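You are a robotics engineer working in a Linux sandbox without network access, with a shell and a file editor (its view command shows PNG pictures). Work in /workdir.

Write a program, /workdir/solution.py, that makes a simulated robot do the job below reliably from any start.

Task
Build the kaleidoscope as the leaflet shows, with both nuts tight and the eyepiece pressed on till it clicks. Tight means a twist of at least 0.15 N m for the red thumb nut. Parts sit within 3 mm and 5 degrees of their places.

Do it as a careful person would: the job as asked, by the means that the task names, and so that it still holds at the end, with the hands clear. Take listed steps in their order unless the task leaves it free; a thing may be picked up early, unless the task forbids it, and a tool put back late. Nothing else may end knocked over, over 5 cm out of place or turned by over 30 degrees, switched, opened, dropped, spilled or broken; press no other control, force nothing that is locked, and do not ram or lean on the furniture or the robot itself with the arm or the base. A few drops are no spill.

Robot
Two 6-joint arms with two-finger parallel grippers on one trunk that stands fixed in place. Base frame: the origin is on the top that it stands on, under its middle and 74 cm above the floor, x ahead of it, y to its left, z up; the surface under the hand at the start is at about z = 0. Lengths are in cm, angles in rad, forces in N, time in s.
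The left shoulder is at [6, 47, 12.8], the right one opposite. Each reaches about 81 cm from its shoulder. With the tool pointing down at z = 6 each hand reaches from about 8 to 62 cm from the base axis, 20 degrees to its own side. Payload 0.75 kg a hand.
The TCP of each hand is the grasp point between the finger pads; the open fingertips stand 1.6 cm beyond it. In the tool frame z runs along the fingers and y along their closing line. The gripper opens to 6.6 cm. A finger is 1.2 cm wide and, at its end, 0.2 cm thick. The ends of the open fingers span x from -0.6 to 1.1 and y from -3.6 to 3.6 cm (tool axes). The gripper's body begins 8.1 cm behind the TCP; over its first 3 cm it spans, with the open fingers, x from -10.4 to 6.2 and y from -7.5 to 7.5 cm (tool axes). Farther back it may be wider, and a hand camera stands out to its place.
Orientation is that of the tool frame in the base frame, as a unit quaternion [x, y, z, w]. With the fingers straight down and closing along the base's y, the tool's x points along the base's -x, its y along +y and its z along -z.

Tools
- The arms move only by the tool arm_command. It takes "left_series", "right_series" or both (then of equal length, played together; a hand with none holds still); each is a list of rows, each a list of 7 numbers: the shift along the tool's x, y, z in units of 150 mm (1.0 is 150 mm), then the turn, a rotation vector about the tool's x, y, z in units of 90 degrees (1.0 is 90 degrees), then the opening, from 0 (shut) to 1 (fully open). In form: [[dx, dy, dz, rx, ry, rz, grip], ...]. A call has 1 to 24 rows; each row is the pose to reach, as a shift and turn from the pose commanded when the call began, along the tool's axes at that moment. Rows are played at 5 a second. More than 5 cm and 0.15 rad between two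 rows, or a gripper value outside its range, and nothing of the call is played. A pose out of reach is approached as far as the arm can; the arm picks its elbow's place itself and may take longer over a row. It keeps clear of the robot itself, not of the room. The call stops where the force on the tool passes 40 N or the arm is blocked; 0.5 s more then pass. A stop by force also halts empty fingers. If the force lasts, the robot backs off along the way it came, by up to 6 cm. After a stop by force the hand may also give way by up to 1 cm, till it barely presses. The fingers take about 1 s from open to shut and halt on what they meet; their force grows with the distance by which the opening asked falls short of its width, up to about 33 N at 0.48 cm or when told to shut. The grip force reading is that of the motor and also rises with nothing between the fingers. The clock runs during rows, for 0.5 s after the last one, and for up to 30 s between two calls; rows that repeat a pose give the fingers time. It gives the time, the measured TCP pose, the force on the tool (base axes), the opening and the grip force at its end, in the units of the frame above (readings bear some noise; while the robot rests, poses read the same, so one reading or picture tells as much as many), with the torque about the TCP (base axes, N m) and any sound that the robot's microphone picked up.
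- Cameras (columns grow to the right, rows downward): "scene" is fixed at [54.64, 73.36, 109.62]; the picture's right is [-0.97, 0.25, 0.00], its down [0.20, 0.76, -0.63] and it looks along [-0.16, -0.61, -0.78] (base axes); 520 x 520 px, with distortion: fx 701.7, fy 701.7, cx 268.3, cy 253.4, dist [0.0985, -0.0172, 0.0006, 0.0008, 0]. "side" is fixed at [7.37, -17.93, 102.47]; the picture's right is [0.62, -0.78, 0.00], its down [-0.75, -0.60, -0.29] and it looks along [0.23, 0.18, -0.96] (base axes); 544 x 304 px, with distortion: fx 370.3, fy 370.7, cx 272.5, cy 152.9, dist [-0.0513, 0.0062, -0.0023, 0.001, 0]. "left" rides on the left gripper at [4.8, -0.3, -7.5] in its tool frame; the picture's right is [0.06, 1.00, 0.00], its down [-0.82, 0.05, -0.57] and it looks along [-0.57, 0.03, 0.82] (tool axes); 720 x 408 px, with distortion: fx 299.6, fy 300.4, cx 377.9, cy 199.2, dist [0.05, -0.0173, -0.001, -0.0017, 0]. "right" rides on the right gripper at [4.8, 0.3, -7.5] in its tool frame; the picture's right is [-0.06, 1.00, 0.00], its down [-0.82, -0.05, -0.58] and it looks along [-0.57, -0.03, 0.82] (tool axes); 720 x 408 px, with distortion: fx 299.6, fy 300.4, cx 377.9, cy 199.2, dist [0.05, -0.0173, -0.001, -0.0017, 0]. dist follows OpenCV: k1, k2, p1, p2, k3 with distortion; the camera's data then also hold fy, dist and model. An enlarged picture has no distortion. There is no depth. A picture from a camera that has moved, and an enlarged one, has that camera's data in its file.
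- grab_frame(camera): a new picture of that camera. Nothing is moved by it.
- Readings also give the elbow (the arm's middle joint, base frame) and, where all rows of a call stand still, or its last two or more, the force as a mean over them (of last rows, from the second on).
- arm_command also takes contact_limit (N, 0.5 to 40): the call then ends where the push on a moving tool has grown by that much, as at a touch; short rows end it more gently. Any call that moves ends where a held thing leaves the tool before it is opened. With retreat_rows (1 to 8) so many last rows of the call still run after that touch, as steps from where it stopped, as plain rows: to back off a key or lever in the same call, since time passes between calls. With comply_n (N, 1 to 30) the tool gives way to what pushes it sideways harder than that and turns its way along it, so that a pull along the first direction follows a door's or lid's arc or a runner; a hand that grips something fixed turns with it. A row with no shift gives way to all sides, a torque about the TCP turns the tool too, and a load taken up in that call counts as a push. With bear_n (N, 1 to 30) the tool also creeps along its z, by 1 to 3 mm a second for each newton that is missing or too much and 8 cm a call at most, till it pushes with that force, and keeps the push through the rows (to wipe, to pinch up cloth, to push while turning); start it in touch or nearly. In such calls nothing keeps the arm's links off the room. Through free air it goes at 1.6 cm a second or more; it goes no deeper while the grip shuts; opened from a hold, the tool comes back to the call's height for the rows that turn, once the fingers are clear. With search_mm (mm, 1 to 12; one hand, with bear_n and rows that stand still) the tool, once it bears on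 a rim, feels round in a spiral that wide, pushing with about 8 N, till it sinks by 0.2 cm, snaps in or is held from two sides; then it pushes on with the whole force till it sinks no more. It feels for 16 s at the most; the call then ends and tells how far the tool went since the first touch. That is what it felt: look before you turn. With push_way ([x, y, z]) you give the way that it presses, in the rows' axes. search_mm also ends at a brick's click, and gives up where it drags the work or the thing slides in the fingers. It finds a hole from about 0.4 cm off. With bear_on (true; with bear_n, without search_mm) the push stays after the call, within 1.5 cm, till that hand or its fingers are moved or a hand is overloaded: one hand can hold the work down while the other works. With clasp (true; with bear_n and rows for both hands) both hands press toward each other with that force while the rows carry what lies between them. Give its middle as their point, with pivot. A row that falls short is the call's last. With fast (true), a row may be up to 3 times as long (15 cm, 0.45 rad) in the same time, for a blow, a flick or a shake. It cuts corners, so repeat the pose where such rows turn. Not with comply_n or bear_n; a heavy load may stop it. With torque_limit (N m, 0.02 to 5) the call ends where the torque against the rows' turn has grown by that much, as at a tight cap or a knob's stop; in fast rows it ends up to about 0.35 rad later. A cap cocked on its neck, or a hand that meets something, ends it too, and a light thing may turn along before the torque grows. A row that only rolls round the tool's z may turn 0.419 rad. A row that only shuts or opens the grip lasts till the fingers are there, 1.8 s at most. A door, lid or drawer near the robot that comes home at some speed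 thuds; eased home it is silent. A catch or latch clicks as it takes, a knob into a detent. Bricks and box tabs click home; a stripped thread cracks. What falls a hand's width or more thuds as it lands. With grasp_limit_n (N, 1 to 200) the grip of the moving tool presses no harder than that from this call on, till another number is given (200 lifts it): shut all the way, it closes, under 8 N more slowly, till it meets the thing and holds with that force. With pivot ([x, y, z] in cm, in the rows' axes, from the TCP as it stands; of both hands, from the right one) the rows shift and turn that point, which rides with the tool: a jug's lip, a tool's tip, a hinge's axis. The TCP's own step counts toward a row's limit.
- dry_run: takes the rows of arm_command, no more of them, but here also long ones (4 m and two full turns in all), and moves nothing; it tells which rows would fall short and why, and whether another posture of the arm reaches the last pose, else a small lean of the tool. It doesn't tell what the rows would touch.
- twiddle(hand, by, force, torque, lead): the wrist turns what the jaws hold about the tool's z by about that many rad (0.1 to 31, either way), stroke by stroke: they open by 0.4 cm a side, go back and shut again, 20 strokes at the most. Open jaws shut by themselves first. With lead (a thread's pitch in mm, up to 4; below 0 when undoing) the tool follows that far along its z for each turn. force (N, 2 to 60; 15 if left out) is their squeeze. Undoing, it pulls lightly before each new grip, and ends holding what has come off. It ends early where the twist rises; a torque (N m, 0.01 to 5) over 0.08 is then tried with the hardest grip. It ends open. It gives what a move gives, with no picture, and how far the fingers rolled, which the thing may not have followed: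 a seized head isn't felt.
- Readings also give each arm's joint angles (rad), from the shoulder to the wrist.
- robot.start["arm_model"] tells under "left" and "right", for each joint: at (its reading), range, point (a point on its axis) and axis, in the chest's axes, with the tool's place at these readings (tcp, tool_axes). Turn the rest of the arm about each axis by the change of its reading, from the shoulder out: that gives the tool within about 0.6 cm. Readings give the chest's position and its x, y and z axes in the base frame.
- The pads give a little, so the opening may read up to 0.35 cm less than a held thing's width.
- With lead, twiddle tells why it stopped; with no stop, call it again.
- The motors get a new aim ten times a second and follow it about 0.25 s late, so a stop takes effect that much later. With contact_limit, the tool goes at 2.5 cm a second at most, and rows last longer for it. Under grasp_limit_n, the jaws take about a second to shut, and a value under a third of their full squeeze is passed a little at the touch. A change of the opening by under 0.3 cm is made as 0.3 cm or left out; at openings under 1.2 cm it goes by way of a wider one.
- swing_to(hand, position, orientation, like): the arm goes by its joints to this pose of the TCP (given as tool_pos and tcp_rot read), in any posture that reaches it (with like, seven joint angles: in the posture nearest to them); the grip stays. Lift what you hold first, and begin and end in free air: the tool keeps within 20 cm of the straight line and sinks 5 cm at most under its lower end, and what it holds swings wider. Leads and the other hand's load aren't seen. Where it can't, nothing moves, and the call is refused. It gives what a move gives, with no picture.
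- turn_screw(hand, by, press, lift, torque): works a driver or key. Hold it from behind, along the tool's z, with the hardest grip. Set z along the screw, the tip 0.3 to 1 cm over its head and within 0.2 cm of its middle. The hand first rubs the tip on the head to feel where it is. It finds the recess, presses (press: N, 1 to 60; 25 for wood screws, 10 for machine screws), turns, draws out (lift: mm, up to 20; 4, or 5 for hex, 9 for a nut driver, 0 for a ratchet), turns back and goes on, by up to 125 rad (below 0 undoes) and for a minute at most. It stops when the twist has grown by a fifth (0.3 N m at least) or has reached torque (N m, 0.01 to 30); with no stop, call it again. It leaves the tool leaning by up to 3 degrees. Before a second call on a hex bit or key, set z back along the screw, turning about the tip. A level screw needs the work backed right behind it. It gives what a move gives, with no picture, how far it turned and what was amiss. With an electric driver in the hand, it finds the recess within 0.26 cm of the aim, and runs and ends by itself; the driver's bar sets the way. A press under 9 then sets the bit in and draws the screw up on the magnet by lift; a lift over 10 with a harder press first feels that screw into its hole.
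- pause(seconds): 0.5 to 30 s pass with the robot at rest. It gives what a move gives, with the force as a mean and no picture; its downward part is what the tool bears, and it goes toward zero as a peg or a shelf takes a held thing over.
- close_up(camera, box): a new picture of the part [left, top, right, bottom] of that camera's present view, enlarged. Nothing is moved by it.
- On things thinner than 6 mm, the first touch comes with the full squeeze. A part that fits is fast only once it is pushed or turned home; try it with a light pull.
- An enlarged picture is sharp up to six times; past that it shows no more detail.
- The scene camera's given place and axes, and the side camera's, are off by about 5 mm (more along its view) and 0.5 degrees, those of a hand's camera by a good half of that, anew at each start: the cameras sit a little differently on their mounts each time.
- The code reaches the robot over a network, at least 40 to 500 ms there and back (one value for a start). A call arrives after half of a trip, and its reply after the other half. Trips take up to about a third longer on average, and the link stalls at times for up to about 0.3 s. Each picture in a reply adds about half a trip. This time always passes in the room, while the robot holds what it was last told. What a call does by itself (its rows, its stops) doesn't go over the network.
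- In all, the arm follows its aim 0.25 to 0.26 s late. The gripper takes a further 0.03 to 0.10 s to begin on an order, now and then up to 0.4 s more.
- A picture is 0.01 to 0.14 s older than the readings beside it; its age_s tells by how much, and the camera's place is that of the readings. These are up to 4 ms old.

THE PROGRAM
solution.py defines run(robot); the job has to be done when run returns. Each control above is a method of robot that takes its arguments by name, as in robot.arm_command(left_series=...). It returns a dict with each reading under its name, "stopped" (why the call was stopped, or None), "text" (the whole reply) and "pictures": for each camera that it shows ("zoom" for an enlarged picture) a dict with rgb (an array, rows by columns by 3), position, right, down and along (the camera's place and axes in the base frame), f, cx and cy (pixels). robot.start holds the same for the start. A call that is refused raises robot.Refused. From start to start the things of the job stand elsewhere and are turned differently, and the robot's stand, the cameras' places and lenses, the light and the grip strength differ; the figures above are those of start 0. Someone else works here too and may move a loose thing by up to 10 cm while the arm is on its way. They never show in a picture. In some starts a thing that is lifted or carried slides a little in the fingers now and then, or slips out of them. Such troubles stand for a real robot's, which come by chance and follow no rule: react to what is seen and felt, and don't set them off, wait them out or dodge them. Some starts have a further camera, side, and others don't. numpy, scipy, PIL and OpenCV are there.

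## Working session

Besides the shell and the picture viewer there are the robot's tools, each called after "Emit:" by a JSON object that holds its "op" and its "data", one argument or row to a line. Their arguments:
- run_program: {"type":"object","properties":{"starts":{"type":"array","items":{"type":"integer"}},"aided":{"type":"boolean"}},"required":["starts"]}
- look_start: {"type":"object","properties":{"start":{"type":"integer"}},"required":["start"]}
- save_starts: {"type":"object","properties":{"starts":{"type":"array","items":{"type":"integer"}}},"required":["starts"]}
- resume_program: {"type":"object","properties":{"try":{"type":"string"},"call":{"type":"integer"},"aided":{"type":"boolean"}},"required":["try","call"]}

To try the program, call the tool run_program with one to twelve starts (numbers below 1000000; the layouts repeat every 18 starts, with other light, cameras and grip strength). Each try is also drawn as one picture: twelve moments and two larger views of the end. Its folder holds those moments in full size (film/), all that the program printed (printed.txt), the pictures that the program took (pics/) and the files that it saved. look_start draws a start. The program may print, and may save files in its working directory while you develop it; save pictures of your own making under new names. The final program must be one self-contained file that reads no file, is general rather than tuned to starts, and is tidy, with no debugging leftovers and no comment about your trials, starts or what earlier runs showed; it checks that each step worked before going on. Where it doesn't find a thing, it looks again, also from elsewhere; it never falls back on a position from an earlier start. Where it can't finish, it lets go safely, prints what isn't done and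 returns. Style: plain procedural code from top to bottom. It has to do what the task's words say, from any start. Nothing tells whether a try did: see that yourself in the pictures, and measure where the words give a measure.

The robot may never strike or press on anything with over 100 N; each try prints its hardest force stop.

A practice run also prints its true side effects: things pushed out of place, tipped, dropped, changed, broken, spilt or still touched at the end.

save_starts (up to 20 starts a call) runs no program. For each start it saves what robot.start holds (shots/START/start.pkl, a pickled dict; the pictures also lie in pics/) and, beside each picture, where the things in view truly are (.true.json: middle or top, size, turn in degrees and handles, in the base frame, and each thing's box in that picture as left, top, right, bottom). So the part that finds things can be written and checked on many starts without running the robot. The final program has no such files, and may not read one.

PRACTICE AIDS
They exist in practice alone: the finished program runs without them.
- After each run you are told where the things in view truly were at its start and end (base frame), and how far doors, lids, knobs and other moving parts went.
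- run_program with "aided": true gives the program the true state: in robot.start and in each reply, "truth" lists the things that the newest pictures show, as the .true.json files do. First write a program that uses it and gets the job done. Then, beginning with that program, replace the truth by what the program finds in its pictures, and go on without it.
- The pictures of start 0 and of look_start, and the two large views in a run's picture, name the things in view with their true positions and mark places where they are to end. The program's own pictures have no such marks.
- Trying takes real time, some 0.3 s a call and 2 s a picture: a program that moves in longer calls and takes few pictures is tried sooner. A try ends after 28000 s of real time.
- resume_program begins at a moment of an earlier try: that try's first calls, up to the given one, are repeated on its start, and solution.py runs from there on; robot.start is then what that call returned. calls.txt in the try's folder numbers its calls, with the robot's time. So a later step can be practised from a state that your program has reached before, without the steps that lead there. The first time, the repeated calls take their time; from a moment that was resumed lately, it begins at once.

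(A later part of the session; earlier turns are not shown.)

```bash
cd /workdir && sed -n 1,520p solution.py
```

```text
"""Builds the kaleidoscope in the order of its leaflet.

Every part has a small solid model whose edges are fitted to the pictures. The hand that works and
the hand that watches are fitted together with the parts, so each move is a measured difference.
Lengths are in cm, angles in rad, poses are 4 x 4 matrices in the base frame.
"""
from functools import lru_cache
from itertools import product
from types import SimpleNamespace

import cv2
import numpy as np
from scipy.spatial import ConvexHull, cKDTree
from scipy.spatial.transform import Rotation

HANDS = ("left", "right")
UP = np.array([0.0, 0.0, 1.0])
DEG = np.pi / 180


# ---------------------------------------------------------------- geometry

def unit(v):
    v = np.asarray(v, float)
    return v / np.maximum(np.linalg.norm(v, axis=-1, keepdims=True), 1e-12)


def size(v):
    return float(np.linalg.norm(v))


def turn(rotvec):
    return cv2.Rodrigues(np.asarray(rotvec, float))[0]


def turn_of(R):
    return Rotation.from_matrix(R).as_rotvec()


def turn_between(a, b):
    """The least turn that takes direction a to direction b."""
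    axis = np.cross(unit(a), unit(b))
    angle = np.arctan2(size(axis), unit(a) @ unit(b))
    if size(axis) < 1e-9:
        axis = np.cross(a, [0.6, 0.8, 0.0])
    return turn(unit(axis) * angle)


def frame(R=None, p=(0, 0, 0)):
    T = np.eye(4)
    if R is not None:
        T[:3, :3] = R
    T[:3, 3] = p
    return T


def inv(T):
    return frame(T[:3, :3].T, -T[:3, :3].T @ T[:3, 3])


def apply(T, points):
    return np.asarray(points, float) @ T[:3, :3].T + T[:3, 3]


def shifted(T, shift):
    return frame(T[:3, :3], T[:3, 3] + shift)


def small_pose(v):
    return frame(turn(v[:3]), v[3:])


def pose_error(T):
    return np.concatenate([turn_of(T[:3, :3]), T[:3, 3]])


def apart(A, B):
    """How far two poses of a hand differ, with a turn counted by what it does 10 cm away."""
    return size(pose_error(inv(A) @ B) * [10, 10, 10, 1, 1, 1])


def cross_matrix(v):
    return np.array([[0, -v[2], v[1]], [v[2], 0, -v[0]], [-v[1], v[0], 0]])


def adjoint(T):
    A = np.zeros((6, 6))
    A[:3, :3] = A[3:, 3:] = T[:3, :3]
    A[3:, :3] = cross_matrix(T[:3, 3]) @ T[:3, :3]
    return A


def lean_of(T):
    return float(np.arccos(np.clip(T[2, 2], -1, 1)))


def heading_of(v):
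    return float(np.arctan2(v[1], v[0]))


def levelled(T, z):
    return frame(turn(UP * heading_of(T[:3, 0])), [*T[:2, 3], z])


def tool_turn(heading, tilt=0.0):
    """Fingers down, the hand camera looking along the heading, the fingers leaning that way by tilt."""
    return turn(UP * heading) @ turn([0, -tilt, 0]) @ np.diag([-1.0, 1.0, -1.0])


def blend(A, B, share):
    R = turn(turn_of(B[:3, :3] @ A[:3, :3].T) * share) @ A[:3, :3]
    return frame(R, A[:3, 3] + (B[:3, 3] - A[:3, 3]) * share)


# ---------------------------------------------------------------- solid models

def new_shape():
    """edges: rows of point, tangent, both face normals and spacing; solids: convex sets of planes."""
    return SimpleNamespace(edges=np.zeros((0, 13)), cones=[], solids=[], balls=np.zeros((0, 4)), cloud=np.zeros((0, 3)))


def add_edges(shape, points, tangent, normal_a, normal_b, spacing):
    rows = np.zeros((len(points), 13))
    rows[:, 0:3], rows[:, 3:6], rows[:, 6:9], rows[:, 9:12], rows[:, 12] = points, tangent, normal_a, normal_b, spacing
    shape.edges = np.vstack([shape.edges, rows])


def add_line(shape, a, b, normal_a, normal_b):
    a, b = np.asarray(a, float), np.asarray(b, float)
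    count = int(min(size(b - a) / 0.07, 110)) + 2
    shares = (np.arange(count)[:, None] + 0.5) / count
    add_edges(shape, a + (b - a) * shares, unit(b - a), unit(normal_a), unit(normal_b), size(b - a) / count)


def add_circle(shape, radius, z, normal_a, normal_b, at=(0, 0)):
    """The face normals are given as (outward, upward)."""
    count = int(min(radius * 80, 200)) + 8
    angle = np.arange(count) * 2 * np.pi / count
    out = np.stack([np.cos(angle), np.sin(angle), 0 * angle], 1)
    a, b = unit(normal_a), unit(normal_b)
    add_edges(shape, out * radius + [*at, z], np.cross(UP, out), out * a[0] + UP * a[1], out * b[0] + UP * b[1],
              2 * np.pi * radius / count)


def add_solid(shape, corners, stuff=None):
    planes = np.unique(ConvexHull(corners).equations.round(5), axis=0)
    middle = (corners.min(0) + corners.max(0)) / 2
    radius = np.linalg.norm(corners - middle, axis=1).max()
    shape.solids.append(SimpleNamespace(planes=planes, corners=corners, middle=middle, radius=radius, stuff=stuff))
    shape.balls = np.vstack([shape.balls, [*middle, radius]])


def box_corners(low, high):
    return np.array([[x, y, z] for x in (low[0], high[0]) for y in (low[1], high[1]) for z in (low[2], high[2])], float)


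def ring_points(radius, z, count, at=(0, 0)):
    angle = np.arange(count) * 2 * np.pi / count
    return np.stack([at[0] + radius * np.cos(angle), at[1] + radius * np.sin(angle), z + 0 * angle], 1)


def add_box(shape, low, high, stuff, floor=True, spacing=0.7):
    bounds = np.array([low, high], float)
    axes = np.eye(3)
    for k in range(3):
        i, j = (k + 1) % 3, (k + 2) % 3
        for side_i in (0, 1):
            for side_j in (0, 1):
                ends = bounds.copy()
                ends[:, i], ends[:, j] = bounds[side_i, i], bounds[side_j, j]
                if stuff is not None and (floor or ends[:, 2].max() > low[2]):
                    add_line(shape, *ends, axes[i] * (2 * side_i - 1), axes[j] * (2 * side_j - 1))
    add_solid(shape, box_corners(low, high), stuff)
    ticks = [np.linspace(a, b, int((b - a) / spacing) + 2) for a, b in bounds.T]
    lattice = np.stack(np.meshgrid(*ticks), -1).reshape(-1, 3)
    on_face = (np.abs(lattice[:, None] - bounds) < 1e-9).any((1, 2))
    shape.cloud = np.vstack([shape.cloud, lattice[on_face]])


def add_lathe(shape, profile, stuff, at=(0, 0), unseen=()):
    """A solid of revolution; the profile (radius, z) runs from below, up the outside and in again."""
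    profile = np.array(profile, float)
    steps = np.diff(profile, axis=0)
    normals = unit(np.stack([steps[:, 1], -steps[:, 0]], 1))
    for k in range(1, len(profile) - 1):
        convex = steps[k - 1, 0] * steps[k, 1] - steps[k - 1, 1] * steps[k, 0] > 1e-9
        if convex and k not in unseen:
            add_circle(shape, *profile[k], normals[k - 1], normals[k], at)
    for (r0, z0), (r1, z1) in zip(profile, profile[1:]):
        if z1 > z0:
            add_solid(shape, np.vstack([ring_points(r0, z0, 16, at), ring_points(r1, z1, 16, at)]), stuff)
            if z1 - z0 > 0.15:
                shape.cones.append((*at, r0, z0, r1, z1))
        for share in np.linspace(0, 1, int(np.hypot(r1 - r0, z1 - z0) / 0.6) + 1, endpoint=False):
            radius = r0 + (r1 - r0) * share
            ring = ring_points(radius, z0 + (z1 - z0) * share, int(radius * 12) + 3, at)
            shape.cloud = np.vstack([shape.cloud, ring])


def cone_outlines(shape, eye):
    """Edge rows for the outlines that the round faces have from this eye (in the shape's own frame)."""
    outlines = new_shape()
    for x, y, r0, z0, r1, z1 in shape.cones:
        outward, upward = unit([z1 - z0, r0 - r1])
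        across = np.hypot(eye[0] - x, eye[1] - y)
        cosine = (r0 - upward / outward * (eye[2] - z0)) / max(across, 1e-6)
        if abs(cosine) < 0.97:
            for sign in (-1, 1):
                angle = np.arctan2(eye[1] - y, eye[0] - x) + sign * np.arccos(cosine)
                out = np.array([np.cos(angle), np.sin(angle), 0])
                a, b = out * r0 + [x, y, z0], out * r1 + [x, y, z1]
                normal, to_eye = out * outward + UP * upward, unit(eye - a)
                add_line(outlines, a, b, normal + 0.3 * to_eye, normal - 0.3 * to_eye)
    return outlines.edges


def hidden(points, eye, bodies):
    """Which points lie behind one of the (shape, pose) bodies."""
    starts = points + unit(eye - points) * 0.25
    ways = eye - starts
    solids = [(solid, T) for shape, T in bodies for solid in shape.solids]
    balls = np.vstack([shape.balls for shape, _ in bodies])
    middles = np.vstack([apply(T, shape.balls[:, :3]) for shape, T in bodies]) - eye
    along, length = -ways @ middles.T, (ways * ways).sum(1, keepdims=True)
    share = np.clip(along / length, 0, 1)
    passing = (middles * middles).sum(1) - 2 * share * along + share * share * length < balls[:, 3] ** 2
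    result = np.zeros(len(points), bool)
    for k in np.flatnonzero(passing.any(0)):
        (solid, T), near = solids[k], passing[:, k] & ~result
        normals = solid.planes[:, :3] @ T[:3, :3].T
        at_end = normals @ (eye - T[:3, 3]) + solid.planes[:, 3] + 0.015
        if near.any() and at_end.max() > 0:
            at_start = at_end - ways[near] @ normals.T
            crossing = at_start / np.where(np.abs(at_start - at_end) < 1e-9, 1e-9, at_start - at_end)
            enter = np.where(at_start > 0, np.where(at_end > 0, 2.0, crossing), 0.0).max(1)
            leave = np.where((at_start <= 0) & (at_end > 0), crossing, 1.0).min(1)
            result[near] = enter < leave
    return result


# ---------------------------------------------------------------- the things

DARK, WALNUT, BRASS, RED, BLUE, ORANGE, FELT, PAPER = range(8)
TIP, FULL_GAP, BOARD_TOP = 1.55, 6.61, 1.0
PAD = np.array([0.4, 0, 1.1])
HOLDERS = ((2.4, 1.59, 3.2, (0, 8.0)), (2.7, 1.9, 2.95, (-3.5, -24.5)))


@lru_cache
def hand_shape(gap):
    """The gripper in its tool frame, with the finger edges that its own camera sees."""
    shape = new_shape()
    for side in (-1, 1):
        def corner(back, near, outer):
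            return [0.91 + 0.195 * back if near else -0.11 - 0.355 * back,
                    side * (gap / 2 + (0.11 + 0.44 * back if outer else 0.097 * back)), TIP - back]
        inner, outer, near, far = [0, -side, -0.1], [0, side, 0.44], [1, 0, 0.2], [-1, 0, 0.36]
        add_line(shape, corner(0, 1, 0), corner(0, 0, 0), inner, UP)
        add_line(shape, corner(0, 1, 1), corner(3.3, 1, 1), near, outer)
        add_line(shape, corner(0, 0, 0), corner(4.5, 0, 0), far, inner)
        add_line(shape, corner(0, 1, 0), corner(3, 1, 0), near, inner)
        wedge = [corner(back, n, o) for back in (0, 5) for n in (0, 1) for o in (0, 1)]
        add_solid(shape, np.array(wedge + [corner(7, 0, 0), [-2.6, side * (gap / 2 + 2.35), TIP - 7]]))
        outline = ((2.0, -3.7), (2.55, -4.9), (2.5, -5.6), (2.25, -8.2), (-2.2, -8.2), (-2.9, -5.6))
        root = [[x, side * (gap / 2 + y), z] for x, z in outline for y in (0.097 * (TIP - z), 2.35)]
        add_solid(shape, np.array(root))
    add_solid(shape, box_corners([-2.3, -7.5, -10.8], [2.3, 7.5, -8.0]))
    add_solid(shape, box_corners([-3.2, -3.6, -22], [3.2, 3.6, -10.8]))
    add_solid(shape, box_corners([2.3, -1.4, -9.8], [6.2, 1.4, -7.0]))
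    bracket = ((-9.8, -9.8), (-11, -12.5), (-7.5, -14.5), (-3, -14), (-2.3, -8))
    add_solid(shape, np.array([[x, y, z] for y in (-2.4, 2.4) for x, z in bracket]))
    shape.cloud = np.vstack([((solid.corners + solid.corners[:, None]) / 2)[np.triu_indices(len(solid.corners))]
                             for solid in shape.solids])
    return shape


@lru_cache
def bar_shape(half_width, length):
    shape = new_shape()
    add_box(shape, [-half_width, -half_width, 0], [half_width, half_width, length], None, spacing=2.5)
    return shape


def foot_shape():
    shape = new_shape()
    add_box(shape, [-9.8, -6.5, 0.28], [9.8, 6.5, 2.6], WALNUT)
    add_circle(shape, 1.96, 2.6, [0, 1], [-1, 0], (0.2, 0))
    add_lathe(shape, [(0.29, 2.6), (0.29, 9.24), (0.19, 9.34), (0, 9.34)], BRASS, (-4.02, 0), unseen=(1,))
    add_lathe(shape, [(1.6, 2.6), (1.6, 3.01), (1.09, 3.31), (1.09, 8.83)], BRASS, (6.8, 0))
    add_box(shape, [2.81, -1.385, 8.83], [8.27, 1.385, 9.2], BRASS)
    add_box(shape, [6.227, -0.573, 9.2], [7.373, 0.573, 10.4], BRASS, floor=False)
    add_lathe(shape, [(0.3, 10.4), (0.3, 11.47), (0.2, 11.57), (0, 11.57)], BRASS, (6.8, 0), unseen=(1,))
    return shape


def lathe_shape(profile, stuff, unseen=()):
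    shape = new_shape()
    add_lathe(shape, profile, stuff, unseen=unseen)
    return shape


def wheel_shape(stuff):
    shape = lathe_shape([(0, 0), (5.68, 0), (5.68, 0.38), (5.62, 0.45), (1.0, 0.45)], stuff, unseen=(1, 2))
    add_lathe(shape, [(1.0, 0.45), (1.0, 2.0), (0.4, 2.0), (0.33, 1.9)], BRASS)
    add_circle(shape, 1.0, 0.45, [0, 1], [1, 0])
    return shape


def mirror_shape():
    shape = lathe_shape([(0, 0), (1.8, 0), (1.9, 0.1), (1.9, 1.78), (1.8, 1.9), (0, 1.9)], BRASS, unseen=(1,))
    add_circle(shape, 1.65, 1.9, [0, 1], [0, 1])
    return shape


def arm_shape():
    shape = new_shape()
    add_box(shape, [-5.6, -2.6, 0.03], [5.6, 2.6, 1.39], WALNUT)
    add_circle(shape, 1.85, 1.39, [0, 1], [-1, 0], (-3.0, 0))
    for quarter in range(4):
        R = turn_z(quarter * np.pi / 2)
        add_line(shape, R @ [0.64, -0.64, 1.39] + [3.6, 0, 0], R @ [0.64, 0.64, 1.39] + [3.6, 0, 0], UP, -R[:, 0])
    return shape


def prism_shape():
    shape, corners = new_shape(), ring_points(1.42, 0, 3)
    for z in (0.6, 9.88):
        add_lathe(shape, [(0, z), (1.43, z), (1.43, z + 1.35), (0, z + 1.35)], DARK)
    for a, b, c in zip(corners, np.roll(corners, -1, 0), np.roll(corners, -2, 0)):
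        add_line(shape, a, b, -UP, -c)
        add_line(shape, a + UP * 1.95, a + UP * 9.88, -c, -b)
        add_line(shape, a + UP * 11.8, b + UP * 11.8, UP, -c)
    add_solid(shape, np.vstack([corners, corners + UP * 11.8]))
    shape.cloud = np.vstack([shape.cloud] + [ring_points(1.42, z, 6) for z in np.linspace(0, 11.8, 18)])
    return shape


def slab_shape():
    shape = new_shape()
    add_box(shape, [-25, -30, 0], [25, 30, BOARD_TOP], FELT, floor=False, spacing=5)
    return shape


def board_shape():
    """The board with its two holder rings; x runs away from the robot."""
    shape = new_shape()
    shape.edges = slab_shape().edges
    for outer, inner, top, at in HOLDERS:
        add_circle(shape, outer, top, [1, 0], [0, 1], at)
        rims = [ring_points(radius, z, 40, at) for radius in (outer, inner) for z in (1.2, 2.2, top)]
        face = [ring_points(radius, top, 40, at) for radius in np.arange(inner + 0.1, outer, 0.1)]
        shape.cloud = np.vstack([shape.cloud] + rims + face)
        for k in range(0, 40, 4):
            add_solid(shape, np.vstack([rim[[k, k - 4]] for rim in rims]))
    return shape


def leaflet_shape():
    """The leaflet that leans on the far half of the board, in the board's frame."""
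    shape = new_shape()
    low, high, face = np.array([5.05, 0, 1.1]), np.array([19.1, 0, 27.5]), [-0.88, 0, 0.47]
    across = np.array([0, 21.0, 0])
    for side in (-1, 1):
        add_line(shape, low + side * across, high + side * across, face, [1, side, -0.5])
    add_line(shape, low - across, low + across, face, [0.4, 0, -1])
    add_line(shape, high - across, high + across, face, [1, 0, 0])
    add_solid(shape, np.array([end + side * across for end in (low, high, [24.4, 0, 1.1]) for side in (-1, 1)]), PAPER)
    shape.cloud = np.array([a + (high - a) * share + side * across for a in (low, np.array([24.4, 0, 1.1]))
                            for share in np.linspace(0, 1, 26) for side in np.linspace(-1, 1, 30 if a is low else 4)])
    return shape


def all_shapes():
    collar = [(0.32, 0.3), (0.32, 0), (0.8, 0), (0.8, 0.3)]
    nut = lathe_shape(collar + [(1.2, 0.55), (1.2, 1.58), (1.085, 1.8), (0, 1.8)], RED)
    return {
        "board": board_shape(), "leaflet": leaflet_shape(), "foot": foot_shape(),
        "mirror": mirror_shape(), "arm": arm_shape(), "prism": prism_shape(),
        "blue wheel": wheel_shape(BLUE), "orange wheel": wheel_shape(ORANGE), "axle nut": nut, "post nut": nut,
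        "spacer": lathe_shape([(0.33, 0.08), (0.41, 0), (0.9, 0), (0.9, 1.8), (0.41, 1.8), (0.33, 1.72)], DARK),
        "eyepiece": lathe_shape([(0, 0), (2.15, 0), (2.15, 1.6), (1.8, 2.3), (0.45, 2.3), (0.45, 2.0)], DARK),
        "tube": lathe_shape([(0, 0), (1.66, 0), (1.77, 0.1), (1.77, 3.2), (2.19, 3.2), (2.19, 3.8), (1.79, 3.8),
                             (1.79, 10.8), (1.6, 10.8), (1.5, 10.6)], BRASS, unseen=(1,))}


def part(stuff, host, x, z, entry, width, holds, hold_x=0.0, short=0.0, leeway=(0.4, 0.03), thread=0.0):
    """A part's seat lies at x, z in its host. It meets the host entry above the seat and is let go short of it.

    It is gripped across width at hold_x, at one height from above and another from below. Seated, it may lean and
    shift by leeway. A nut has the length thread left to go when it first stands on its screw.
    """
    return SimpleNamespace(stuff=stuff, host=host, seat=frame(None, [x, 0, z]), entry=entry, width=width, holds=holds,
                           hold_x=hold_x, short=short, leeway=leeway, thread=thread)


PARTS = {
    "spacer": part(DARK, "foot", -4.02, 2.6, 6.74, 1.8, (1.0, 0.8), short=0.15),
    "mirror": part(BRASS, "foot", 0.2, 1.9, 0.7, 3.8, (1.45, 0.5), short=0.15),
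    "blue wheel": part(BLUE, "foot", -4.02, 4.4, 4.94, 2.0, (1.35, 1.35), leeway=(1.0, 0.03)),
    "orange wheel": part(ORANGE, "foot", -4.02, 6.4, 2.94, 2.0, (1.35, 1.35), leeway=(1.0, 0.03)),
    "axle nut": part(RED, "foot", -4.02, 8.45, 0.9, 2.4, (1.15, 0.95), short=0.47, thread=0.6),
    "arm": part(WALNUT, "foot", 3.2, 9.2, 1.2, 5.2, (0.75, 0.75), hold_x=3.3, leeway=((0.4, 0.4, 2.0), 0.04)),
    "post nut": part(RED, "foot", 6.8, 10.62, 0.95, 2.4, (1.15, 0.95), short=0.47, thread=0.6),
    "tube": part(BRASS, "arm", -3.0, -1.8, 3.2, 3.56, (5.8, 5.8), leeway=(0.5, 0.06)),
    "prism": part(DARK, "tube", 0, 0.3, 10.5, 2.86, (10.9, 0.9), short=1.15, leeway=(0.5, 0.05)),
    "eyepiece": part(DARK, "tube", 0, 10.8, 1.3, 4.3, (1.1, 0.9), short=0.1)}
SMALL = ("spacer", "mirror", "axle nut", "post nut", "eyepiece")
ROUND = SMALL + ("blue wheel", "orange wheel", "tube")
FINDING_ORDER = ("orange wheel", "blue wheel", "arm", "tube", "axle nut", "post nut", "eyepiece", "prism",
                 "spacer", "mirror")

# ---------------------------------------------------------------- fitting models to pictures

PIXEL_SHIFT, FELT_LEVEL = 0.25, 135.0
SEEN, CLEAR, SURE = 0.47, 0.62, 0.8


def ramp(x, none, full):
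    return np.clip((x - none) / (full - none), 0, 1)


def likeness(colours, stuff):
    """How well colours suit a stuff, from 0 to 1, in a picture that shows the felt as grey."""
    r, g, b = np.moveaxis(np.log((np.maximum(colours, 0) + 4) / (FELT_LEVEL + 4)), -1, 0)
    red, yellow, level = r - g, g - b, np.maximum(np.maximum(r, g), b)
    if stuff == DARK:
        return ramp(level, -0.4, -0.8) * ramp(np.abs(red), 0.24, 0.12)
    if stuff == WALNUT:
        return ramp(red, 0.06, 0.16) * ramp(red, 0.6, 0.45) * ramp(level, 0.15, -0.15) * ramp(yellow - red, 0.12, 0.02)
    if stuff == BRASS:
        return ramp(yellow, 0.35, 0.6) * ramp(red, 0.7, 0.5)
    if stuff == RED:
        return ramp(red - yellow, 0.2, 0.5) * ramp(yellow, 0.45, 0.3)
    if stuff == BLUE:
        return ramp(red + yellow, -0.12, -0.3)
    if stuff == ORANGE:
        return ramp(red + yellow, 0.5, 0.75) * ramp(level, -0.3, 0)
    return ramp(red + yellow, 0.25, 0.1)


def make_view(picture, holder, mount, blockers):
    """An undistorted picture whose camera sits at mount in the frame of the body named holder."""
    rgb, f, cx, cy = picture["rgb"], picture["f"], picture["cx"], picture["cy"]
    height, width = rgb.shape[:2]
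    if "dist" in picture:
        given = np.array([[f, 0, cx], [0, picture.get("fy", f), cy], [0, 0, 1]])
        plain = np.array([[f, 0, cx], [0, f, cy], [0, 0, 1]])
        dist = np.asarray(picture["dist"], float)
        maps = cv2.initUndistortRectifyMap(given, dist, None, plain, (width, height), cv2.CV_32FC1)
        rgb = cv2.remap(rgb, *maps, cv2.INTER_CUBIC, borderMode=cv2.BORDER_REPLICATE)
    image = cv2.GaussianBlur(rgb.astype(np.float32), (0, 0), 0.7)
    return SimpleNamespace(image=image, f=f, centre=np.array([cx, cy]) - PIXEL_SHIFT, width=width, height=height,
                           camera=holder, holder=holder, mount=mount, blockers=blockers)


def project(view, in_camera):
    return in_camera[..., :2] / np.maximum(in_camera[..., 2:], 0.1) * view.f + view.centre


def edge_samples(view, name, poses, shapes, pitch):
    """The edge points of a body that this view shows, about pitch pixels apart."""
    camera = poses[view.holder] @ view.mount
    to_camera = inv(camera) @ poses[name]
    eye = inv(to_camera)[:3, 3]
    rows = np.vstack([shapes[name].edges, cone_outlines(shapes[name], eye)])
    points = apply(to_camera, rows[:, :3])
    pixels = project(view, points)
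    along = (project(view, points + rows[:, 3:6] @ to_camera[:3, :3].T * 0.01) - pixels) / 0.01
    stretch = np.linalg.norm(along, axis=1)
    to_eye = unit(eye - rows[:, :3])
    facing_a, facing_b = (rows[:, 6:9] * to_eye).sum(1), (rows[:, 9:12] * to_eye).sum(1)
    keep = (points[:, 2] > 1) & (np.maximum(facing_a, facing_b) > 0)
    keep &= (pixels > 4).all(1) & (pixels < [view.width - 5, view.height - 5]).all(1)
    keep &= np.arange(len(rows)) * 0.6180339887 % 1 < stretch * rows[:, 12] / pitch
    if keep.any():
        bodies = view.blockers + [(shapes[n], poses[n]) for n in poses if n in shapes]
        keep[keep] = ~hidden(apply(poses[name], rows[keep, :3]), camera[:3, 3], bodies)
    rows, points, pixels, along = rows[keep], points[keep], pixels[keep], unit(along[keep])
    normal = np.stack([along[:, 1], -along[:, 0]], 1)
    outward = project(view, points + (rows[:, 6:9] + rows[:, 9:12]) @ to_camera[:3, :3].T * 0.01) - pixels
    normal *= np.where((outward * normal).sum(1) < 0, -1, 1)[:, None]
    return SimpleNamespace(view=view, name=name, points=rows[:, :3], pixels=pixels, normal=normal,
                           scale=view.f / points[:, 2], outline=np.minimum(facing_a, facing_b)[keep] < 0,
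                           length=np.maximum(rows[:, 12], pitch / np.maximum(stretch[keep], 1)))


def find_edges(samples, slack):
    """Notes the strongest picture edges across each sample: their offsets in pixels and their merits."""
    reach = int(np.clip(2.5 * slack * np.median(samples.scale), 5, 45))
    steps = np.arange(-reach - 3, reach + 4)
    along = samples.normal[:, ::-1] * [1, -1]
    spots = (samples.pixels[:, None, None] + steps[None, :, None, None] * samples.normal[:, None, None]
             + np.array([-3, -1.5, 0, 1.5, 3])[None, None, :, None] * along[:, None, None]).astype(np.float32)
    colours = cv2.remap(samples.view.image, spots.reshape(len(spots), -1, 2), None, cv2.INTER_LINEAR,
                        borderMode=cv2.BORDER_REPLICATE)
    colours = colours.reshape(len(spots), len(steps), -1, 3).mean(2)
    slope = np.linalg.norm(colours[:, 3:-1] - colours[:, 1:-3], axis=2)
    before, here, after = slope[:, :-2], slope[:, 1:-1], slope[:, 2:]
    contrast = here / ((colours[:, :-6] + colours[:, 6:]).mean(2) / 2 + 40)
    merit = np.where((here >= before) & (here > after), contrast ** 2 / (contrast ** 2 + 0.17 ** 2), 0)
    offset = steps[3:-3] + 0.5 * (before - after) / np.minimum(before - 2 * here + after, -1e-6)
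    best = np.argsort(-merit, axis=1)[:, :6]
    samples.offsets, samples.merits = np.take_along_axis(offset, best, 1), np.take_along_axis(merit, best, 1)


def edge_residuals(samples, poses, slack):
    """How far each sample has to move, its weight, and its slopes by the body's and the holder's pose."""
    view = samples.view
    to_holder = inv(poses[view.holder]) @ poses[samples.name]
    in_holder = apply(to_holder, samples.points)
    points = apply(inv(view.mount), in_holder)
    gaps = samples.offsets - ((project(view, points) - samples.pixels) * samples.normal).sum(1)[:, None]
    spread = np.maximum(slack * samples.scale, 0.8)
    shares = samples.merits * np.exp(-0.5 * (gaps / spread[:, None]) ** 2)
    total = shares.sum(1) + 1e-12
    residual = (shares * gaps).sum(1) / total
    samples.support = total / (total + 0.08)
    noise = 0.6 ** 2 + (0.012 * samples.scale) ** 2 + (shares * (gaps - residual[:, None]) ** 2).sum(1) / total
    weight = samples.support * np.minimum(samples.length / 0.5, 1) / noise
    depth = points[:, 2:]
```

```bash
cd /workdir && sed -n 520,1030p solution.py
```

```text
    depth = points[:, 2:]
    push = np.hstack([samples.normal, -(samples.normal * points[:, :2] / depth).sum(1, keepdims=True)]) * view.f / depth
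    push = push @ view.mount[:3, :3].T
    by_holder = -np.hstack([np.cross(in_holder, push), push])
    push = push @ to_holder[:3, :3]
    return residual, weight, np.hstack([np.cross(samples.points, push), push]), by_holder


def tie(name, anchor, relative, degrees, shift, about=np.eye(4)):
    """Expects a body at this pose in the frame of anchor, within spreads that hold in the body's frame about."""
    spreads = np.concatenate([np.broadcast_to(degrees, 3) * DEG, np.broadcast_to(shift, 3)])
    root = adjoint(inv(about)) / spreads[:, None]
    return SimpleNamespace(name=name, anchor=anchor, relative=relative, weight=root.T @ root)


def adjust(poses, shapes, sightings, ties, slack=0.25):
    """Moves the tied bodies till their edges meet those of the (view, name) sightings."""
    poses = dict(poses)
    names = list(dict.fromkeys(t.name for t in ties))
    slots = {name: slice(6 * k, 6 * k + 6) for k, name in enumerate(names)}
    count = 6 * len(names)
    while True:
        groups = [edge_samples(view, name, poses, shapes, 7) for view, name in sightings]
        groups = [g for g in groups if len(g.points)]
        for group in groups:
            find_edges(group, slack)
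        for narrowing in (1, 1, 0.8, 0.65, 0.5):
            normal, right = np.eye(count) * 1e-6, np.zeros(count)
            for group in groups:
                residual, weight, by_body, by_holder = edge_residuals(group, poses, slack * narrowing)
                by_body[:, 2] *= group.name not in ROUND
                slopes = np.zeros((len(residual), count))
                for name, slope in ((group.name, by_body), (group.view.holder, by_holder)):
                    if name in slots:
                        slopes[:, slots[name]] += slope
                weight = weight * min(1, (0.1 / slack) ** 2)
                normal += slopes.T @ (slopes * weight[:, None])
                right += slopes.T @ (residual * weight)
            for t in ties:
                anchor = poses[t.anchor]
                slopes = np.zeros((6, count))
                slopes[:, slots[t.name]] = np.eye(6)
                if t.anchor in slots:
                    slopes[:, slots[t.anchor]] = -adjoint(inv(poses[t.name]) @ anchor)
                normal += slopes.T @ t.weight @ slopes
                right -= slopes.T @ t.weight @ pose_error(inv(anchor @ t.relative) @ poses[t.name])
            step = np.linalg.solve(normal, right)
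            for name in names:
                poses[name] = poses[name] @ small_pose(step[slots[name]])
        if slack < 0.04:
            return SimpleNamespace(poses=poses, groups=groups, slots=slots, covariance=np.linalg.inv(normal))
        slack /= 2.2


def match(fit, name):
    """The share of a body's visible edge that the pictures confirm, and the length of that edge."""
    groups = [g for g in fit.groups if g.name == name]
    if not groups:
        return 0.0, 0.0
    length = np.concatenate([g.length * np.where(g.outline, 1, 0.4) for g in groups])
    support = np.concatenate([g.support for g in groups])
    return float(length @ support / length.sum()), float(length.sum())


def best_shift(view, name, poses, shapes, radius):
    """Slides a body's edges over the picture, up to radius (cm); gives the best shift in space and its score."""
    camera = poses[view.holder] @ view.mount
    samples = edge_samples(view, name, poses, shapes, 5)
    if len(samples.points) < 8:
        return np.zeros(3), 0.0
    scale = np.median(samples.scale)
    extent = size(np.ptp(samples.pixels, axis=0))
    step = int(np.clip(max(extent / 90, radius * scale / 45), 1, 6) + 0.5)
    reach = int(radius * scale / step) + 1
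    image = cv2.resize(view.image, None, fx=1 / step, fy=1 / step, interpolation=cv2.INTER_AREA)
    image = cv2.copyMakeBorder(image, *[reach + 3] * 4, cv2.BORDER_REPLICATE)
    pixels = np.round((samples.pixels + 0.5) / step - 0.5).astype(int) + reach + 3
    low, high = pixels.min(0) - reach - 2, pixels.max(0) + reach + 3
    image, pixels = image[low[1]:high[1], low[0]:high[0]], pixels - low
    level = cv2.blur(image.mean(2), (3, 3)) + 40
    slope_x, slope_y = cv2.Sobel(image, -1, 1, 0) / 4, cv2.Sobel(image, -1, 0, 1) / 4
    xx, xy, yy = [(a * b).sum(2) / level ** 2 for a, b in ((slope_x, slope_x), (slope_x, slope_y), (slope_y, slope_y))]
    directions = np.round(np.arctan2(samples.normal[:, 1], samples.normal[:, 0]) * 8 / np.pi).astype(int) % 16
    score, weights, maps = np.zeros((2 * reach + 1,) * 2), np.where(samples.outline, 1, 0.4), {}
    for (x, y), direction, weight in zip(pixels, directions % 8, weights):
        if direction not in maps:
            c, s = np.cos(direction * np.pi / 8), np.sin(direction * np.pi / 8)
            across = c * c * xx + 2 * c * s * xy + s * s * yy
            merit = across / (across + 3 * (xx + yy - across) + 0.2 ** 2)
            maps[direction] = cv2.GaussianBlur(cv2.dilate(merit.astype(np.float32), np.ones((3, 3))), (0, 0), 0.8)
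        score += weight * maps[direction][y - reach:y + reach + 1, x - reach:x + reach + 1]
    rows, columns = np.mgrid[-reach:reach + 1, -reach:reach + 1]
    score *= (1 - 0.12 * (rows ** 2 + columns ** 2) / reach ** 2) / weights.sum()
    best = score.argmax()
    return camera[:3, :2] @ np.array([columns.flat[best], rows.flat[best]]) * step / scale, float(score.flat[best])


# ---------------------------------------------------------------- the arms

SOFTNESS = np.array([0.1, 0.095, 0.118, 1.0, 1.3, 1.3]) * DEG
TRUNK = (bar_shape(4, 60), np.eye(4))


def turn_z(a):
    c, s = np.cos(a), np.sin(a)
    return np.array([[c, -s, 0], [s, c, 0], [0, 0, 1]])


def turn_y(a):
    c, s = np.cos(a), np.sin(a)
    return np.array([[c, 0, s], [0, 1, 0], [-s, 0, c]])


def joints_for(arm, T):
    """Waist, shoulder, elbow, forearm roll, wrist pitch and wrist roll for a tool pose, elbow up."""
    to_wrist = T[:3, 3] - T[:3, 2] * arm.lengths[2] - arm.shoulder
    upper, fore = arm.lengths[:2]
    bend = np.arccos(np.clip((to_wrist @ to_wrist - upper ** 2 - fore ** 2) / (2 * upper * fore), -1, 1))
    waist = heading_of(to_wrist)
    pitch = np.arctan2(size(to_wrist[:2]), to_wrist[2]) - np.arctan2(fore * np.sin(bend), upper + fore * np.cos(bend))
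    W = (turn_z(waist) @ turn_y(pitch + bend)).T @ T[:3, :3]
    return np.array([waist, pitch, bend, np.arctan2(W[1, 2], W[0, 2]), np.arccos(np.clip(W[2, 2], -1, 1)),
                     np.arctan2(W[2, 1], -W[2, 0])])


def links_at(arm, q):
    """The elbow, the wrist, the six joint axes and the tool pose."""
    waist = turn_z(q[0])
    fore = waist @ turn_y(q[1] + q[2])
    rolled = fore @ turn_z(q[3])
    R = rolled @ turn_y(q[4]) @ turn_z(q[5])
    elbow = arm.shoulder + (waist @ turn_y(q[1]))[:, 2] * arm.lengths[0]
    wrist = elbow + fore[:, 2] * arm.lengths[1]
    axes = np.array([UP, waist[:, 1], waist[:, 1], fore[:, 2], rolled[:, 1], R[:, 2]])
    return elbow, wrist, axes, frame(R, wrist + R[:, 2] * arm.lengths[2])


def new_arm(start, hand):
    model = start["arm_model"][hand]
    chest = frame(np.array(start["chest axes"]).T, start["chest position"])
    points = apply(chest, np.array(model["point"])[[1, 3, 5]].tolist() + [model["tcp"]])
    arm = SimpleNamespace(hand=hand, shoulder=points[0], lengths=np.linalg.norm(np.diff(points, axis=0), axis=1))
    q = joints_for(arm, frame(chest[:3, :3] @ np.array(model["tool_axes"]).T, points[3]))
    moving = [0, 1, 3, 4, 5, 6]
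    signs = np.sign((links_at(arm, q)[2] * (np.array(model["axis"])[moving] @ chest[:3, :3].T)).sum(1))
    travels = (np.array(model["range"]) - np.array(model["at"])[:, None])[moving]
    arm.limits = np.sort(q[:, None] + signs[:, None] * travels, axis=1)
    arm.errors, arm.drift, arm.load, arm.load_pose = np.zeros(18), np.zeros(6), None, None
    arm.command, arm.command_known, arm.opening = read_pose(start, hand), False, FULL_GAP
    arm.read_mount = inv(arm.command) @ camera_pose(start["pictures"][hand])
    return arm


def joint_room(arm, q):
    return min((q - arm.limits[:, 0]).min(), (arm.limits[:, 1] - q).min())


def strain(arm, q):
    """How awkward a posture is: infinite at the ends of the joints, at full stretch and with a straight wrist."""
    room = joint_room(arm, q)
    if room < 0.15 or q[2] < 0.33 or q[4] < 0.3 or abs(q[3]) > 2:
        return np.inf
    return 0.3 / q[2] + 0.3 / q[4] + 0.3 * abs(q[3]) + 0.1 * abs(q[5]) + 0.05 / room


def arm_bodies(arm, q, gap):
    """The hand, the forearm, the upper arm and the stand as (shape, pose) pairs."""
    elbow, wrist = links_at(arm, q + arm.errors[:6])[:2]
    bodies = [(hand_shape(round(gap, 1)), true_pose(arm, q))]
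    ground = arm.shoulder * [1, 1, 0]
    bars = ((wrist, elbow, 3.5), (arm.shoulder, elbow, 3), (ground, arm.shoulder, 6.5), (ground, ground + UP, 9.5))
    for start, end, half_width in bars:
        bodies.append((bar_shape(half_width, round(size(end - start))), frame(turn_between(UP, end - start), start)))
    return bodies


def joint_slopes(arm, q):
    """How the tool turns and shifts, in its own axes, with each joint."""
    elbow, wrist, axes, T = links_at(arm, q)
    pivots = np.array([arm.shoulder, arm.shoulder, elbow, wrist, wrist, wrist])
    return np.vstack([T[:3, :3].T @ axes.T, T[:3, :3].T @ np.cross(axes, T[:3, 3] - pivots).T])


def joint_loads(arm, q):
    """The torque (N m) that the arm's own weight puts on each joint."""
    elbow, wrist, axes, T = links_at(arm, q)
    pivots = np.array([arm.shoulder, arm.shoulder, elbow, wrist, wrist, wrist])
    weights = 0.01 * np.array([[7.8, 7.2, 7.8]] * 2 + [[0, 7.2, 7.8]] + [[0, 0, 7.8]] * 3)
    middles = np.array([(arm.shoulder + 2 * elbow) / 3, elbow + 0.55 * (wrist - elbow), apply(T, [-1, 0, -11])])
    levers = weights @ middles - weights.sum(1)[:, None] * pivots
    return axes[:, 1] * levers[:, 0] - axes[:, 0] * levers[:, 1]


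def sag_and_play(arm, q):
    """Where each joint rests against its command, and how far friction lets it stay to either side of that."""
    loads = joint_loads(arm, q)
    sag = np.array([0, 0.33, 0, 0, -0.1, 0]) * DEG + SOFTNESS * [0, 1, 1, 1, 1, 0] * loads
    slack = np.array([0.14, 0, 0, 0.12, 0.16, 0.13]) + np.array([0, 0.105, 0.085, 0, 0, 0]) * np.abs(loads)
    return sag, slack * DEG


def joint_errors(arm, q):
    return arm.errors[:6] + np.array([0, 0.01, 0.18, -0.4, -0.3, 0]) * DEG * joint_loads(arm, q)


def true_pose(arm, q):
    """Where the tool truly is at these joint readings. The errors are those of joints, tool and shoulder."""
    T = shifted(links_at(arm, q + joint_errors(arm, q))[3], -arm.shoulder)
    return shifted(small_pose(arm.errors[12:]) @ T @ small_pose(arm.errors[6:12]), arm.shoulder)


def readings_for(arm, T):
    T = inv(small_pose(arm.errors[12:])) @ shifted(T, -arm.shoulder) @ inv(small_pose(arm.errors[6:12]))
    q = joints_for(arm, shifted(T, arm.shoulder))
    return q - joint_errors(arm, q)



# ---------------------------------------------------------------- moving

def other(hand):
    return HANDS[1 - HANDS.index(hand)]


def read_pose(reply, hand):
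    return frame(Rotation.from_quat(reply[hand + "_tcp_rot"]).as_matrix(), reply[hand + "_tool_pos"])


def set_reading(job, hand, T):
    arm = job.arms[hand]
    arm.joints = joints_for(arm, T)
    job.poses[hand] = true_pose(arm, arm.joints)
    if arm.load:
        job.poses[arm.load] = job.poses[hand] @ arm.load_pose


def take_readings(job, reply):
    for hand, arm in job.arms.items():
        set_reading(job, hand, read_pose(reply, hand))
        arm.gap, arm.joint_readings = reply[hand + "_finger_gap"], reply[hand + "_joint angles"]
    job.clicked |= any(sound in reply["text"].partition("heard:")[2] for sound in ("snap", "click"))
    return reply


def play(job, hand, steps, **options):
    """Plays steps (turn and shift) from the commanded pose, and keeps track of the pose commanded afterwards."""
    arm = job.arms[hand]
    rows = [[*(step[3:] / 15).tolist(), *(step[:3] / (np.pi / 2)).tolist(), arm.opening / FULL_GAP] for step in steps]
    reply = take_readings(job, job.robot.arm_command(**{hand + "_series": rows}, **options))
    arm.command = arm.command @ small_pose(steps[-1])
    if "out of reach" in reply["text"] or apart(arm.command, read_pose(reply, hand)) > 6:
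        reply["stopped"] = reply["stopped"] or "fell short"
    if reply["stopped"] or "bear_n" in options:
        measured = "is now the measured one" in reply["text"]
        arm.command = links_at(arm, arm.joints - (0 if measured else sag_and_play(arm, arm.joints)[0]))[3]
        arm.command_known, arm.drift = False, np.zeros(6)
    return reply


def follow(job, hand, path, push=(0, 0, 0)):
    """Takes the joints along a path of readings. Each command leads its joint by the sag, the play and the push (N)."""
    arm = job.arms[hand]
    commands, before = [arm.command], arm.joints
    for q in path:
        sag, slack = sag_and_play(arm, q)
        yielding = SOFTNESS * (joint_slopes(arm, q)[3:].T @ (links_at(arm, q)[3][:3, :3].T @ push)) / 100
        lead = slack * np.clip((q + yielding - before) / (0.12 * DEG), -1, 1) + yielding - sag - arm.drift
        for aim in ([before, q] if len(commands) == 1 and len(path) > 1 else [q]):
            goal, last = links_at(arm, aim + lead)[3], commands[-1]
            step = pose_error(inv(last) @ goal)
            count = int(max(size(step[3:]) / 4.8, size(step[:3]) / 0.145)) + 1
            commands += [blend(last, goal, (k + 1) / count) for k in range(count)]
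        before = q
    commands.append(commands[-1])
    for first in range(1, len(commands), 20):
        reply = play(job, hand, [pose_error(inv(arm.command) @ T) for T in commands[first:first + 20]])
        if reply["stopped"]:
            break
    return reply


def straight(arm, A, B, stride):
    step = pose_error(inv(A) @ B)
    count = int(max(size(step[3:]) / stride, size(step[:3]) / (0.04 * stride))) + 1
    return [readings_for(arm, blend(A, B, (k + 1) / count)) for k in range(count)]


def joint_line(a, b):
    count = int(np.abs((b - a) * [13, 13, 13, 8, 8, 8]).max()) + 1
    return [a + (b - a) * (k + 1) / count for k in range(count)]


def glide(job, hand, goal, stride=1.5, **options):
    return follow(job, hand, straight(job.arms[hand], job.poses[hand], goal, stride), **options)


def settle(job, hand, goal, within=0.08, point=(0, 0, 0)):
    """Glides to a pose and corrects the tool till this point of it is there. Tells False where it is held back."""
    arm, drift = job.arms[hand], job.arms[hand].drift
    for count in range(6):
        before = arm.joints
        if glide(job, hand, goal)["stopped"]:
            return False
        miss = apply(job.poses[hand], point) - apply(goal, point)
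        if size(miss * [1, 1, 0.5]) < within and size(turn_of(goal[:3, :3].T @ job.poses[hand][:3, :3])) < DEG:
            return True
        if size(miss) > 0.9 - 0.12 * count:
            arm.drift = drift
            return False
        sag, slack = sag_and_play(arm, arm.joints)
        rest = joints_for(arm, arm.command) + sag + arm.drift
        surprise = arm.joints - np.clip(before, rest - slack, rest + slack)
        arm.drift = np.clip(arm.drift + 0.35 * surprise, -1.5 * DEG, 1.5 * DEG)
    return True


def set_opening(job, hand, opening):
    job.arms[hand].opening = float(np.clip(opening, 0, FULL_GAP))
    return play(job, hand, [np.zeros(6)])


def grips_it(job, hand):
    arm = job.arms[hand]
    return arm.opening == 0 and abs(arm.gap - arm.load_width + 0.12) < 0.4


def roll(job, hand, angle, stride=0.41, x=0.0, **options):
    """Turns the tool round its z, about the point at x between the fingers."""
    count = int(abs(angle) / stride) + 1
    for first in range(0, count, 24):
        angles = angle / count * np.arange(1, min(count - first, 24) + 1)
        reply = play(job, hand, [np.array([0, 0, a, x - x * np.cos(a), -x * np.sin(a), 0]) for a in angles], **options)
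        if reply["stopped"]:
            break
    return reply


def regain_command(job, hand):
    """After a stop the commanded pose is only guessed; a swing to the present pose makes it known again."""
    arm = job.arms[hand]
    if not arm.command_known:
        command = links_at(arm, arm.joints - sag_and_play(arm, arm.joints)[0])[3]
        try:
            take_readings(job, job.robot.swing_to(hand=hand, position=command[:3, 3].tolist(), like=arm.joint_readings,
                                                  orientation=Rotation.from_matrix(command[:3, :3]).as_quat().tolist()))
            arm.command, arm.command_known, arm.drift = command, True, np.zeros(6)
        except job.robot.Refused:
            pass

# ---------------------------------------------------------------- pictures

def camera_pose(picture):
    u, _, vt = np.linalg.svd(np.stack([picture["right"], picture["down"], picture["along"]], 1))
    return frame(u @ vt, picture["position"])


def view_of(job, camera, picture):
    if camera in HANDS:
        set_reading(job, camera, camera_pose(picture) @ inv(job.arms[camera].read_mount))
    blockers = [body for arm in job.arms.values() for body in arm_bodies(arm, arm.joints, arm.gap)] + [TRUNK]
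    return make_view(picture, camera, job.mounts[camera], blockers)


def full_view(job, camera):
    return view_of(job, camera, job.robot.grab_frame(camera=camera)["pictures"][camera])


def raw_pixels(job, camera, points):
    """Where points lie in a camera's own, distorted picture."""
    lens = job.robot.start["pictures"][camera]
    in_camera = apply(inv(job.poses[camera] @ job.mounts[camera]), points)
    rays = np.clip(in_camera[:, :2] / np.maximum(in_camera[:, 2:], 0.1), -1.3, 1.3)
    k1, k2 = lens.get("dist", (0, 0))[:2]
    square = (rays ** 2).sum(1, keepdims=True)
    return rays * (1 + k1 * square + k2 * square ** 2) * lens["f"] + [lens["cx"], lens["cy"]]


def close_view(job, camera, points, margin):
    """An enlarged picture that holds these points, with a margin (cm) round them."""
    limit = np.array(job.robot.start["pictures"][camera]["rgb"].shape[1::-1])
    padded = (np.asarray(points)[:, None] + box_corners([-margin] * 3, [margin] * 3)).reshape(-1, 3)
    pixels = np.clip(raw_pixels(job, camera, padded), 0, limit)
    half = limit * np.clip((np.ptp(pixels, axis=0) / limit).max(), 1 / 6, 1) / 2
    middle = np.clip((pixels.min(0) + pixels.max(0)) / 2, half, limit - half)
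    box = np.concatenate([middle - half, middle + half]).round().astype(int).tolist()
    return view_of(job, camera, job.robot.close_up(camera=camera, box=box)["pictures"]["zoom"])


def looking_pose(job, hand, target, heading, elevation, distance, cant=0.0):
    """The tool pose from which the hand's camera has the target in the middle of its picture."""
    along = turn_z(heading) @ [np.cos(elevation), 0, -np.sin(elevation)]
    right = turn_z(heading) @ [0, 1, 0]
    R = np.stack([right, np.cross(along, right), along], 1) @ turn_z(cant)
    return frame(R, target - along * distance) @ inv(job.mounts[hand])


# ---------------------------------------------------------------- calibration

POSE_NOISE = np.diag([0.12 * DEG] * 3 + [0.04] * 3) ** 2


def fit_mount(job, hand):
    """Finds where the hand's camera truly sits, from the edges of its own fingers."""
    view = full_view(job, hand)
    view.holder, view.mount, view.blockers = "camera", np.eye(4), []
    poses, shapes = {"camera": job.mounts[hand], hand: np.eye(4)}, {hand: hand_shape(job.arms[hand].gap)}
    ties = [tie("camera", hand, job.mounts[hand], 0.35, [0.2, 0.2, 0.4])]
    poses["camera"] = shifted(poses["camera"], -best_shift(view, hand, poses, shapes, 0.8)[0])
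    fit = adjust(poses, shapes, [(view, hand)], ties)
    if match(fit, hand)[0] > 0.5:
        job.mounts[hand] = fit.poses["camera"]
    return match(fit, hand)[0]


def calibration_slopes(job, hand, q):
    """How a sighting of the foot changes with both arms' errors and with the foot's pose."""
    arm, slopes, first = job.arms[hand], np.zeros((6, 42)), 18 * HANDS.index(hand)
    back = inv(true_pose(arm, q))
    by_joints = adjoint(inv(small_pose(arm.errors[6:12]))) @ joint_slopes(arm, q + joint_errors(arm, q))
    slopes[:, first:first + 18] = np.hstack([by_joints, np.eye(6), adjoint(back @ frame(None, arm.shoulder))])
    slopes[:, 36:] = -adjoint(back @ job.poses["foot"])
    return slopes


def calibrate(job, records, expected):
    """Fits the arms' errors and the foot's pose to sightings of it; gives the normal matrix and the misfits."""
    of_arm = np.concatenate([np.array([1.2, 0.5, 1.2, 3, 2, 3]) * DEG, [0.25 * DEG] * 3, [0.08] * 3,
                             [0.3 * DEG] * 3, [0.3, 0.3, 0.2]])
    prior = np.concatenate([of_arm, of_arm, [0.01 * DEG, 0.01 * DEG, 3 * DEG, 1.5, 1.5, 0.01]]) ** -2.0
    misfits = np.zeros(len(records))
    for _ in range(5):
        foot = job.poses["foot"]
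        normal = np.diag(prior)
        right = -prior * np.concatenate([job.arms[hand].errors for hand in HANDS] + [pose_error(inv(expected) @ foot)])
        for k, (hand, q, hand_in_foot, weight) in enumerate(records):
            slopes = calibration_slopes(job, hand, q)
            error = pose_error(inv(true_pose(job.arms[hand], q)) @ foot @ hand_in_foot)
            misfits[k] = np.sqrt(error @ weight @ error)
            normal += slopes.T @ weight @ slopes
            right += slopes.T @ weight @ error
        step = np.linalg.solve(normal, right)
        job.arms["left"].errors += step[:18]
        job.arms["right"].errors += step[18:36]
        job.poses["foot"] = foot @ small_pose(step[36:])
    for hand, arm in job.arms.items():
        job.poses[hand] = true_pose(arm, arm.joints)
    return normal, misfits


def foot_record(job, hand, radius):
    """Measures the hand against the foot, which may be radius off its expected place; None if it isn't seen."""
    view = close_view(job, hand, points_of(job, "foot")[::20], 0.75 * radius)
    camera, fits = job.poses[hand] @ view.mount, []
    for angle in (0, -2, 2):
        foot = camera @ frame(turn_z(angle * radius * DEG)) @ inv(camera) @ job.poses["foot"]
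        shift = best_shift(view, "foot", {**job.poses, "foot": foot}, job.shapes, radius)[0]
        poses = {**job.poses, "foot": shifted(foot, shift)}
        ties = [tie("foot", "base", poses["foot"], 3, 2)]
        rough = adjust(poses, job.shapes, [(view, "foot")], ties, 0.7)
        fits.append(adjust(rough.poses, job.shapes, [(view, "foot")], ties, 0.15))
    fit = max(fits, key=lambda f: match(f, "foot")[0])
    if match(fit, "foot")[0] < CLEAR:
        return None
    hand_in_foot = inv(fit.poses["foot"]) @ job.poses[hand]
    carry = adjoint(inv(hand_in_foot))
    return hand, job.arms[hand].joints, hand_in_foot, np.linalg.inv(2 * carry @ fit.covariance @ carry.T + POSE_NOISE)


# ---------------------------------------------------------------- finding things

def grid(middle, half, pitch):
    """Rows and columns of points in a level plane."""
    x, y = np.broadcast_to(half, 2)
    return np.mgrid[-x:x:pitch, -y:y:pitch, 0:1][..., 0].transpose(1, 2, 0) + middle


def covered(view, bodies, stuffs=None):
    """The pixels of a still view that these bodies cover, or only their solids of the given stuffs."""
    mask = np.zeros((view.height, view.width), np.uint8)
    for shape, T in bodies:
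        to_camera = inv(view.mount) @ T
        for solid in shape.solids:
            corners = apply(to_camera, solid.corners)
            front, back = corners[corners[:, 2] > 1][:, None], corners[corners[:, 2] <= 1]
            eye_outside = (solid.planes @ inv(to_camera)[:, 3]).max() > 0
            if len(front) and eye_outside and (stuffs is None or solid.stuff in stuffs):
                cuts = front + (back - front) * (1 - front[..., 2:]) / (back[:, 2:] - front[..., 2:])
                outline = project(view, np.vstack([front[:, 0], cuts.reshape(-1, 3)]))
                cv2.fillConvexPoly(mask, cv2.convexHull(outline.round().astype(np.int32)), 1)
    return mask


def sampled(view, image, points):
    """The values of an image at points in space (rows by columns of them); zero outside the picture."""
    back = inv(view.mount).astype(np.float32)
    in_camera = points.astype(np.float32) @ back[:3, :3].T + back[:3, 3]
    return cv2.remap(image, project(view, in_camera).astype(np.float32), None, cv2.INTER_LINEAR)


def balance(job, view, whole):
    """Scales a still view's colours so that the felt, the least warm large surface before the robot, is grey."""
    spots, free = grid(MIDDLE + UP, 30, 1.5), view.free
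    if "board" in job.poses:
        spots = apply(job.poses["board"], grid([-10, 0, BOARD_TOP], [14, 29], 1.0))
        free = free * (1 - covered(view, [(job.shapes["leaflet"], job.poses["leaflet"])]))
    colours = sampled(view, view.image, spots)[sampled(view, free, spots) > 0.99]
    colours = colours[(colours.min(1) > 60) & (colours[:, 0] > 0.87 * colours[:, 2])]
    if whole and len(colours) > 100:
        order = np.argsort(colours[:, 0] / colours[:, 2])
        job.greys[view.camera] = np.median(colours[order[len(order) // 10:len(order) // 3]], axis=0)
    view.image *= FELT_LEVEL / job.greys.get(view.camera, FELT_LEVEL)
```

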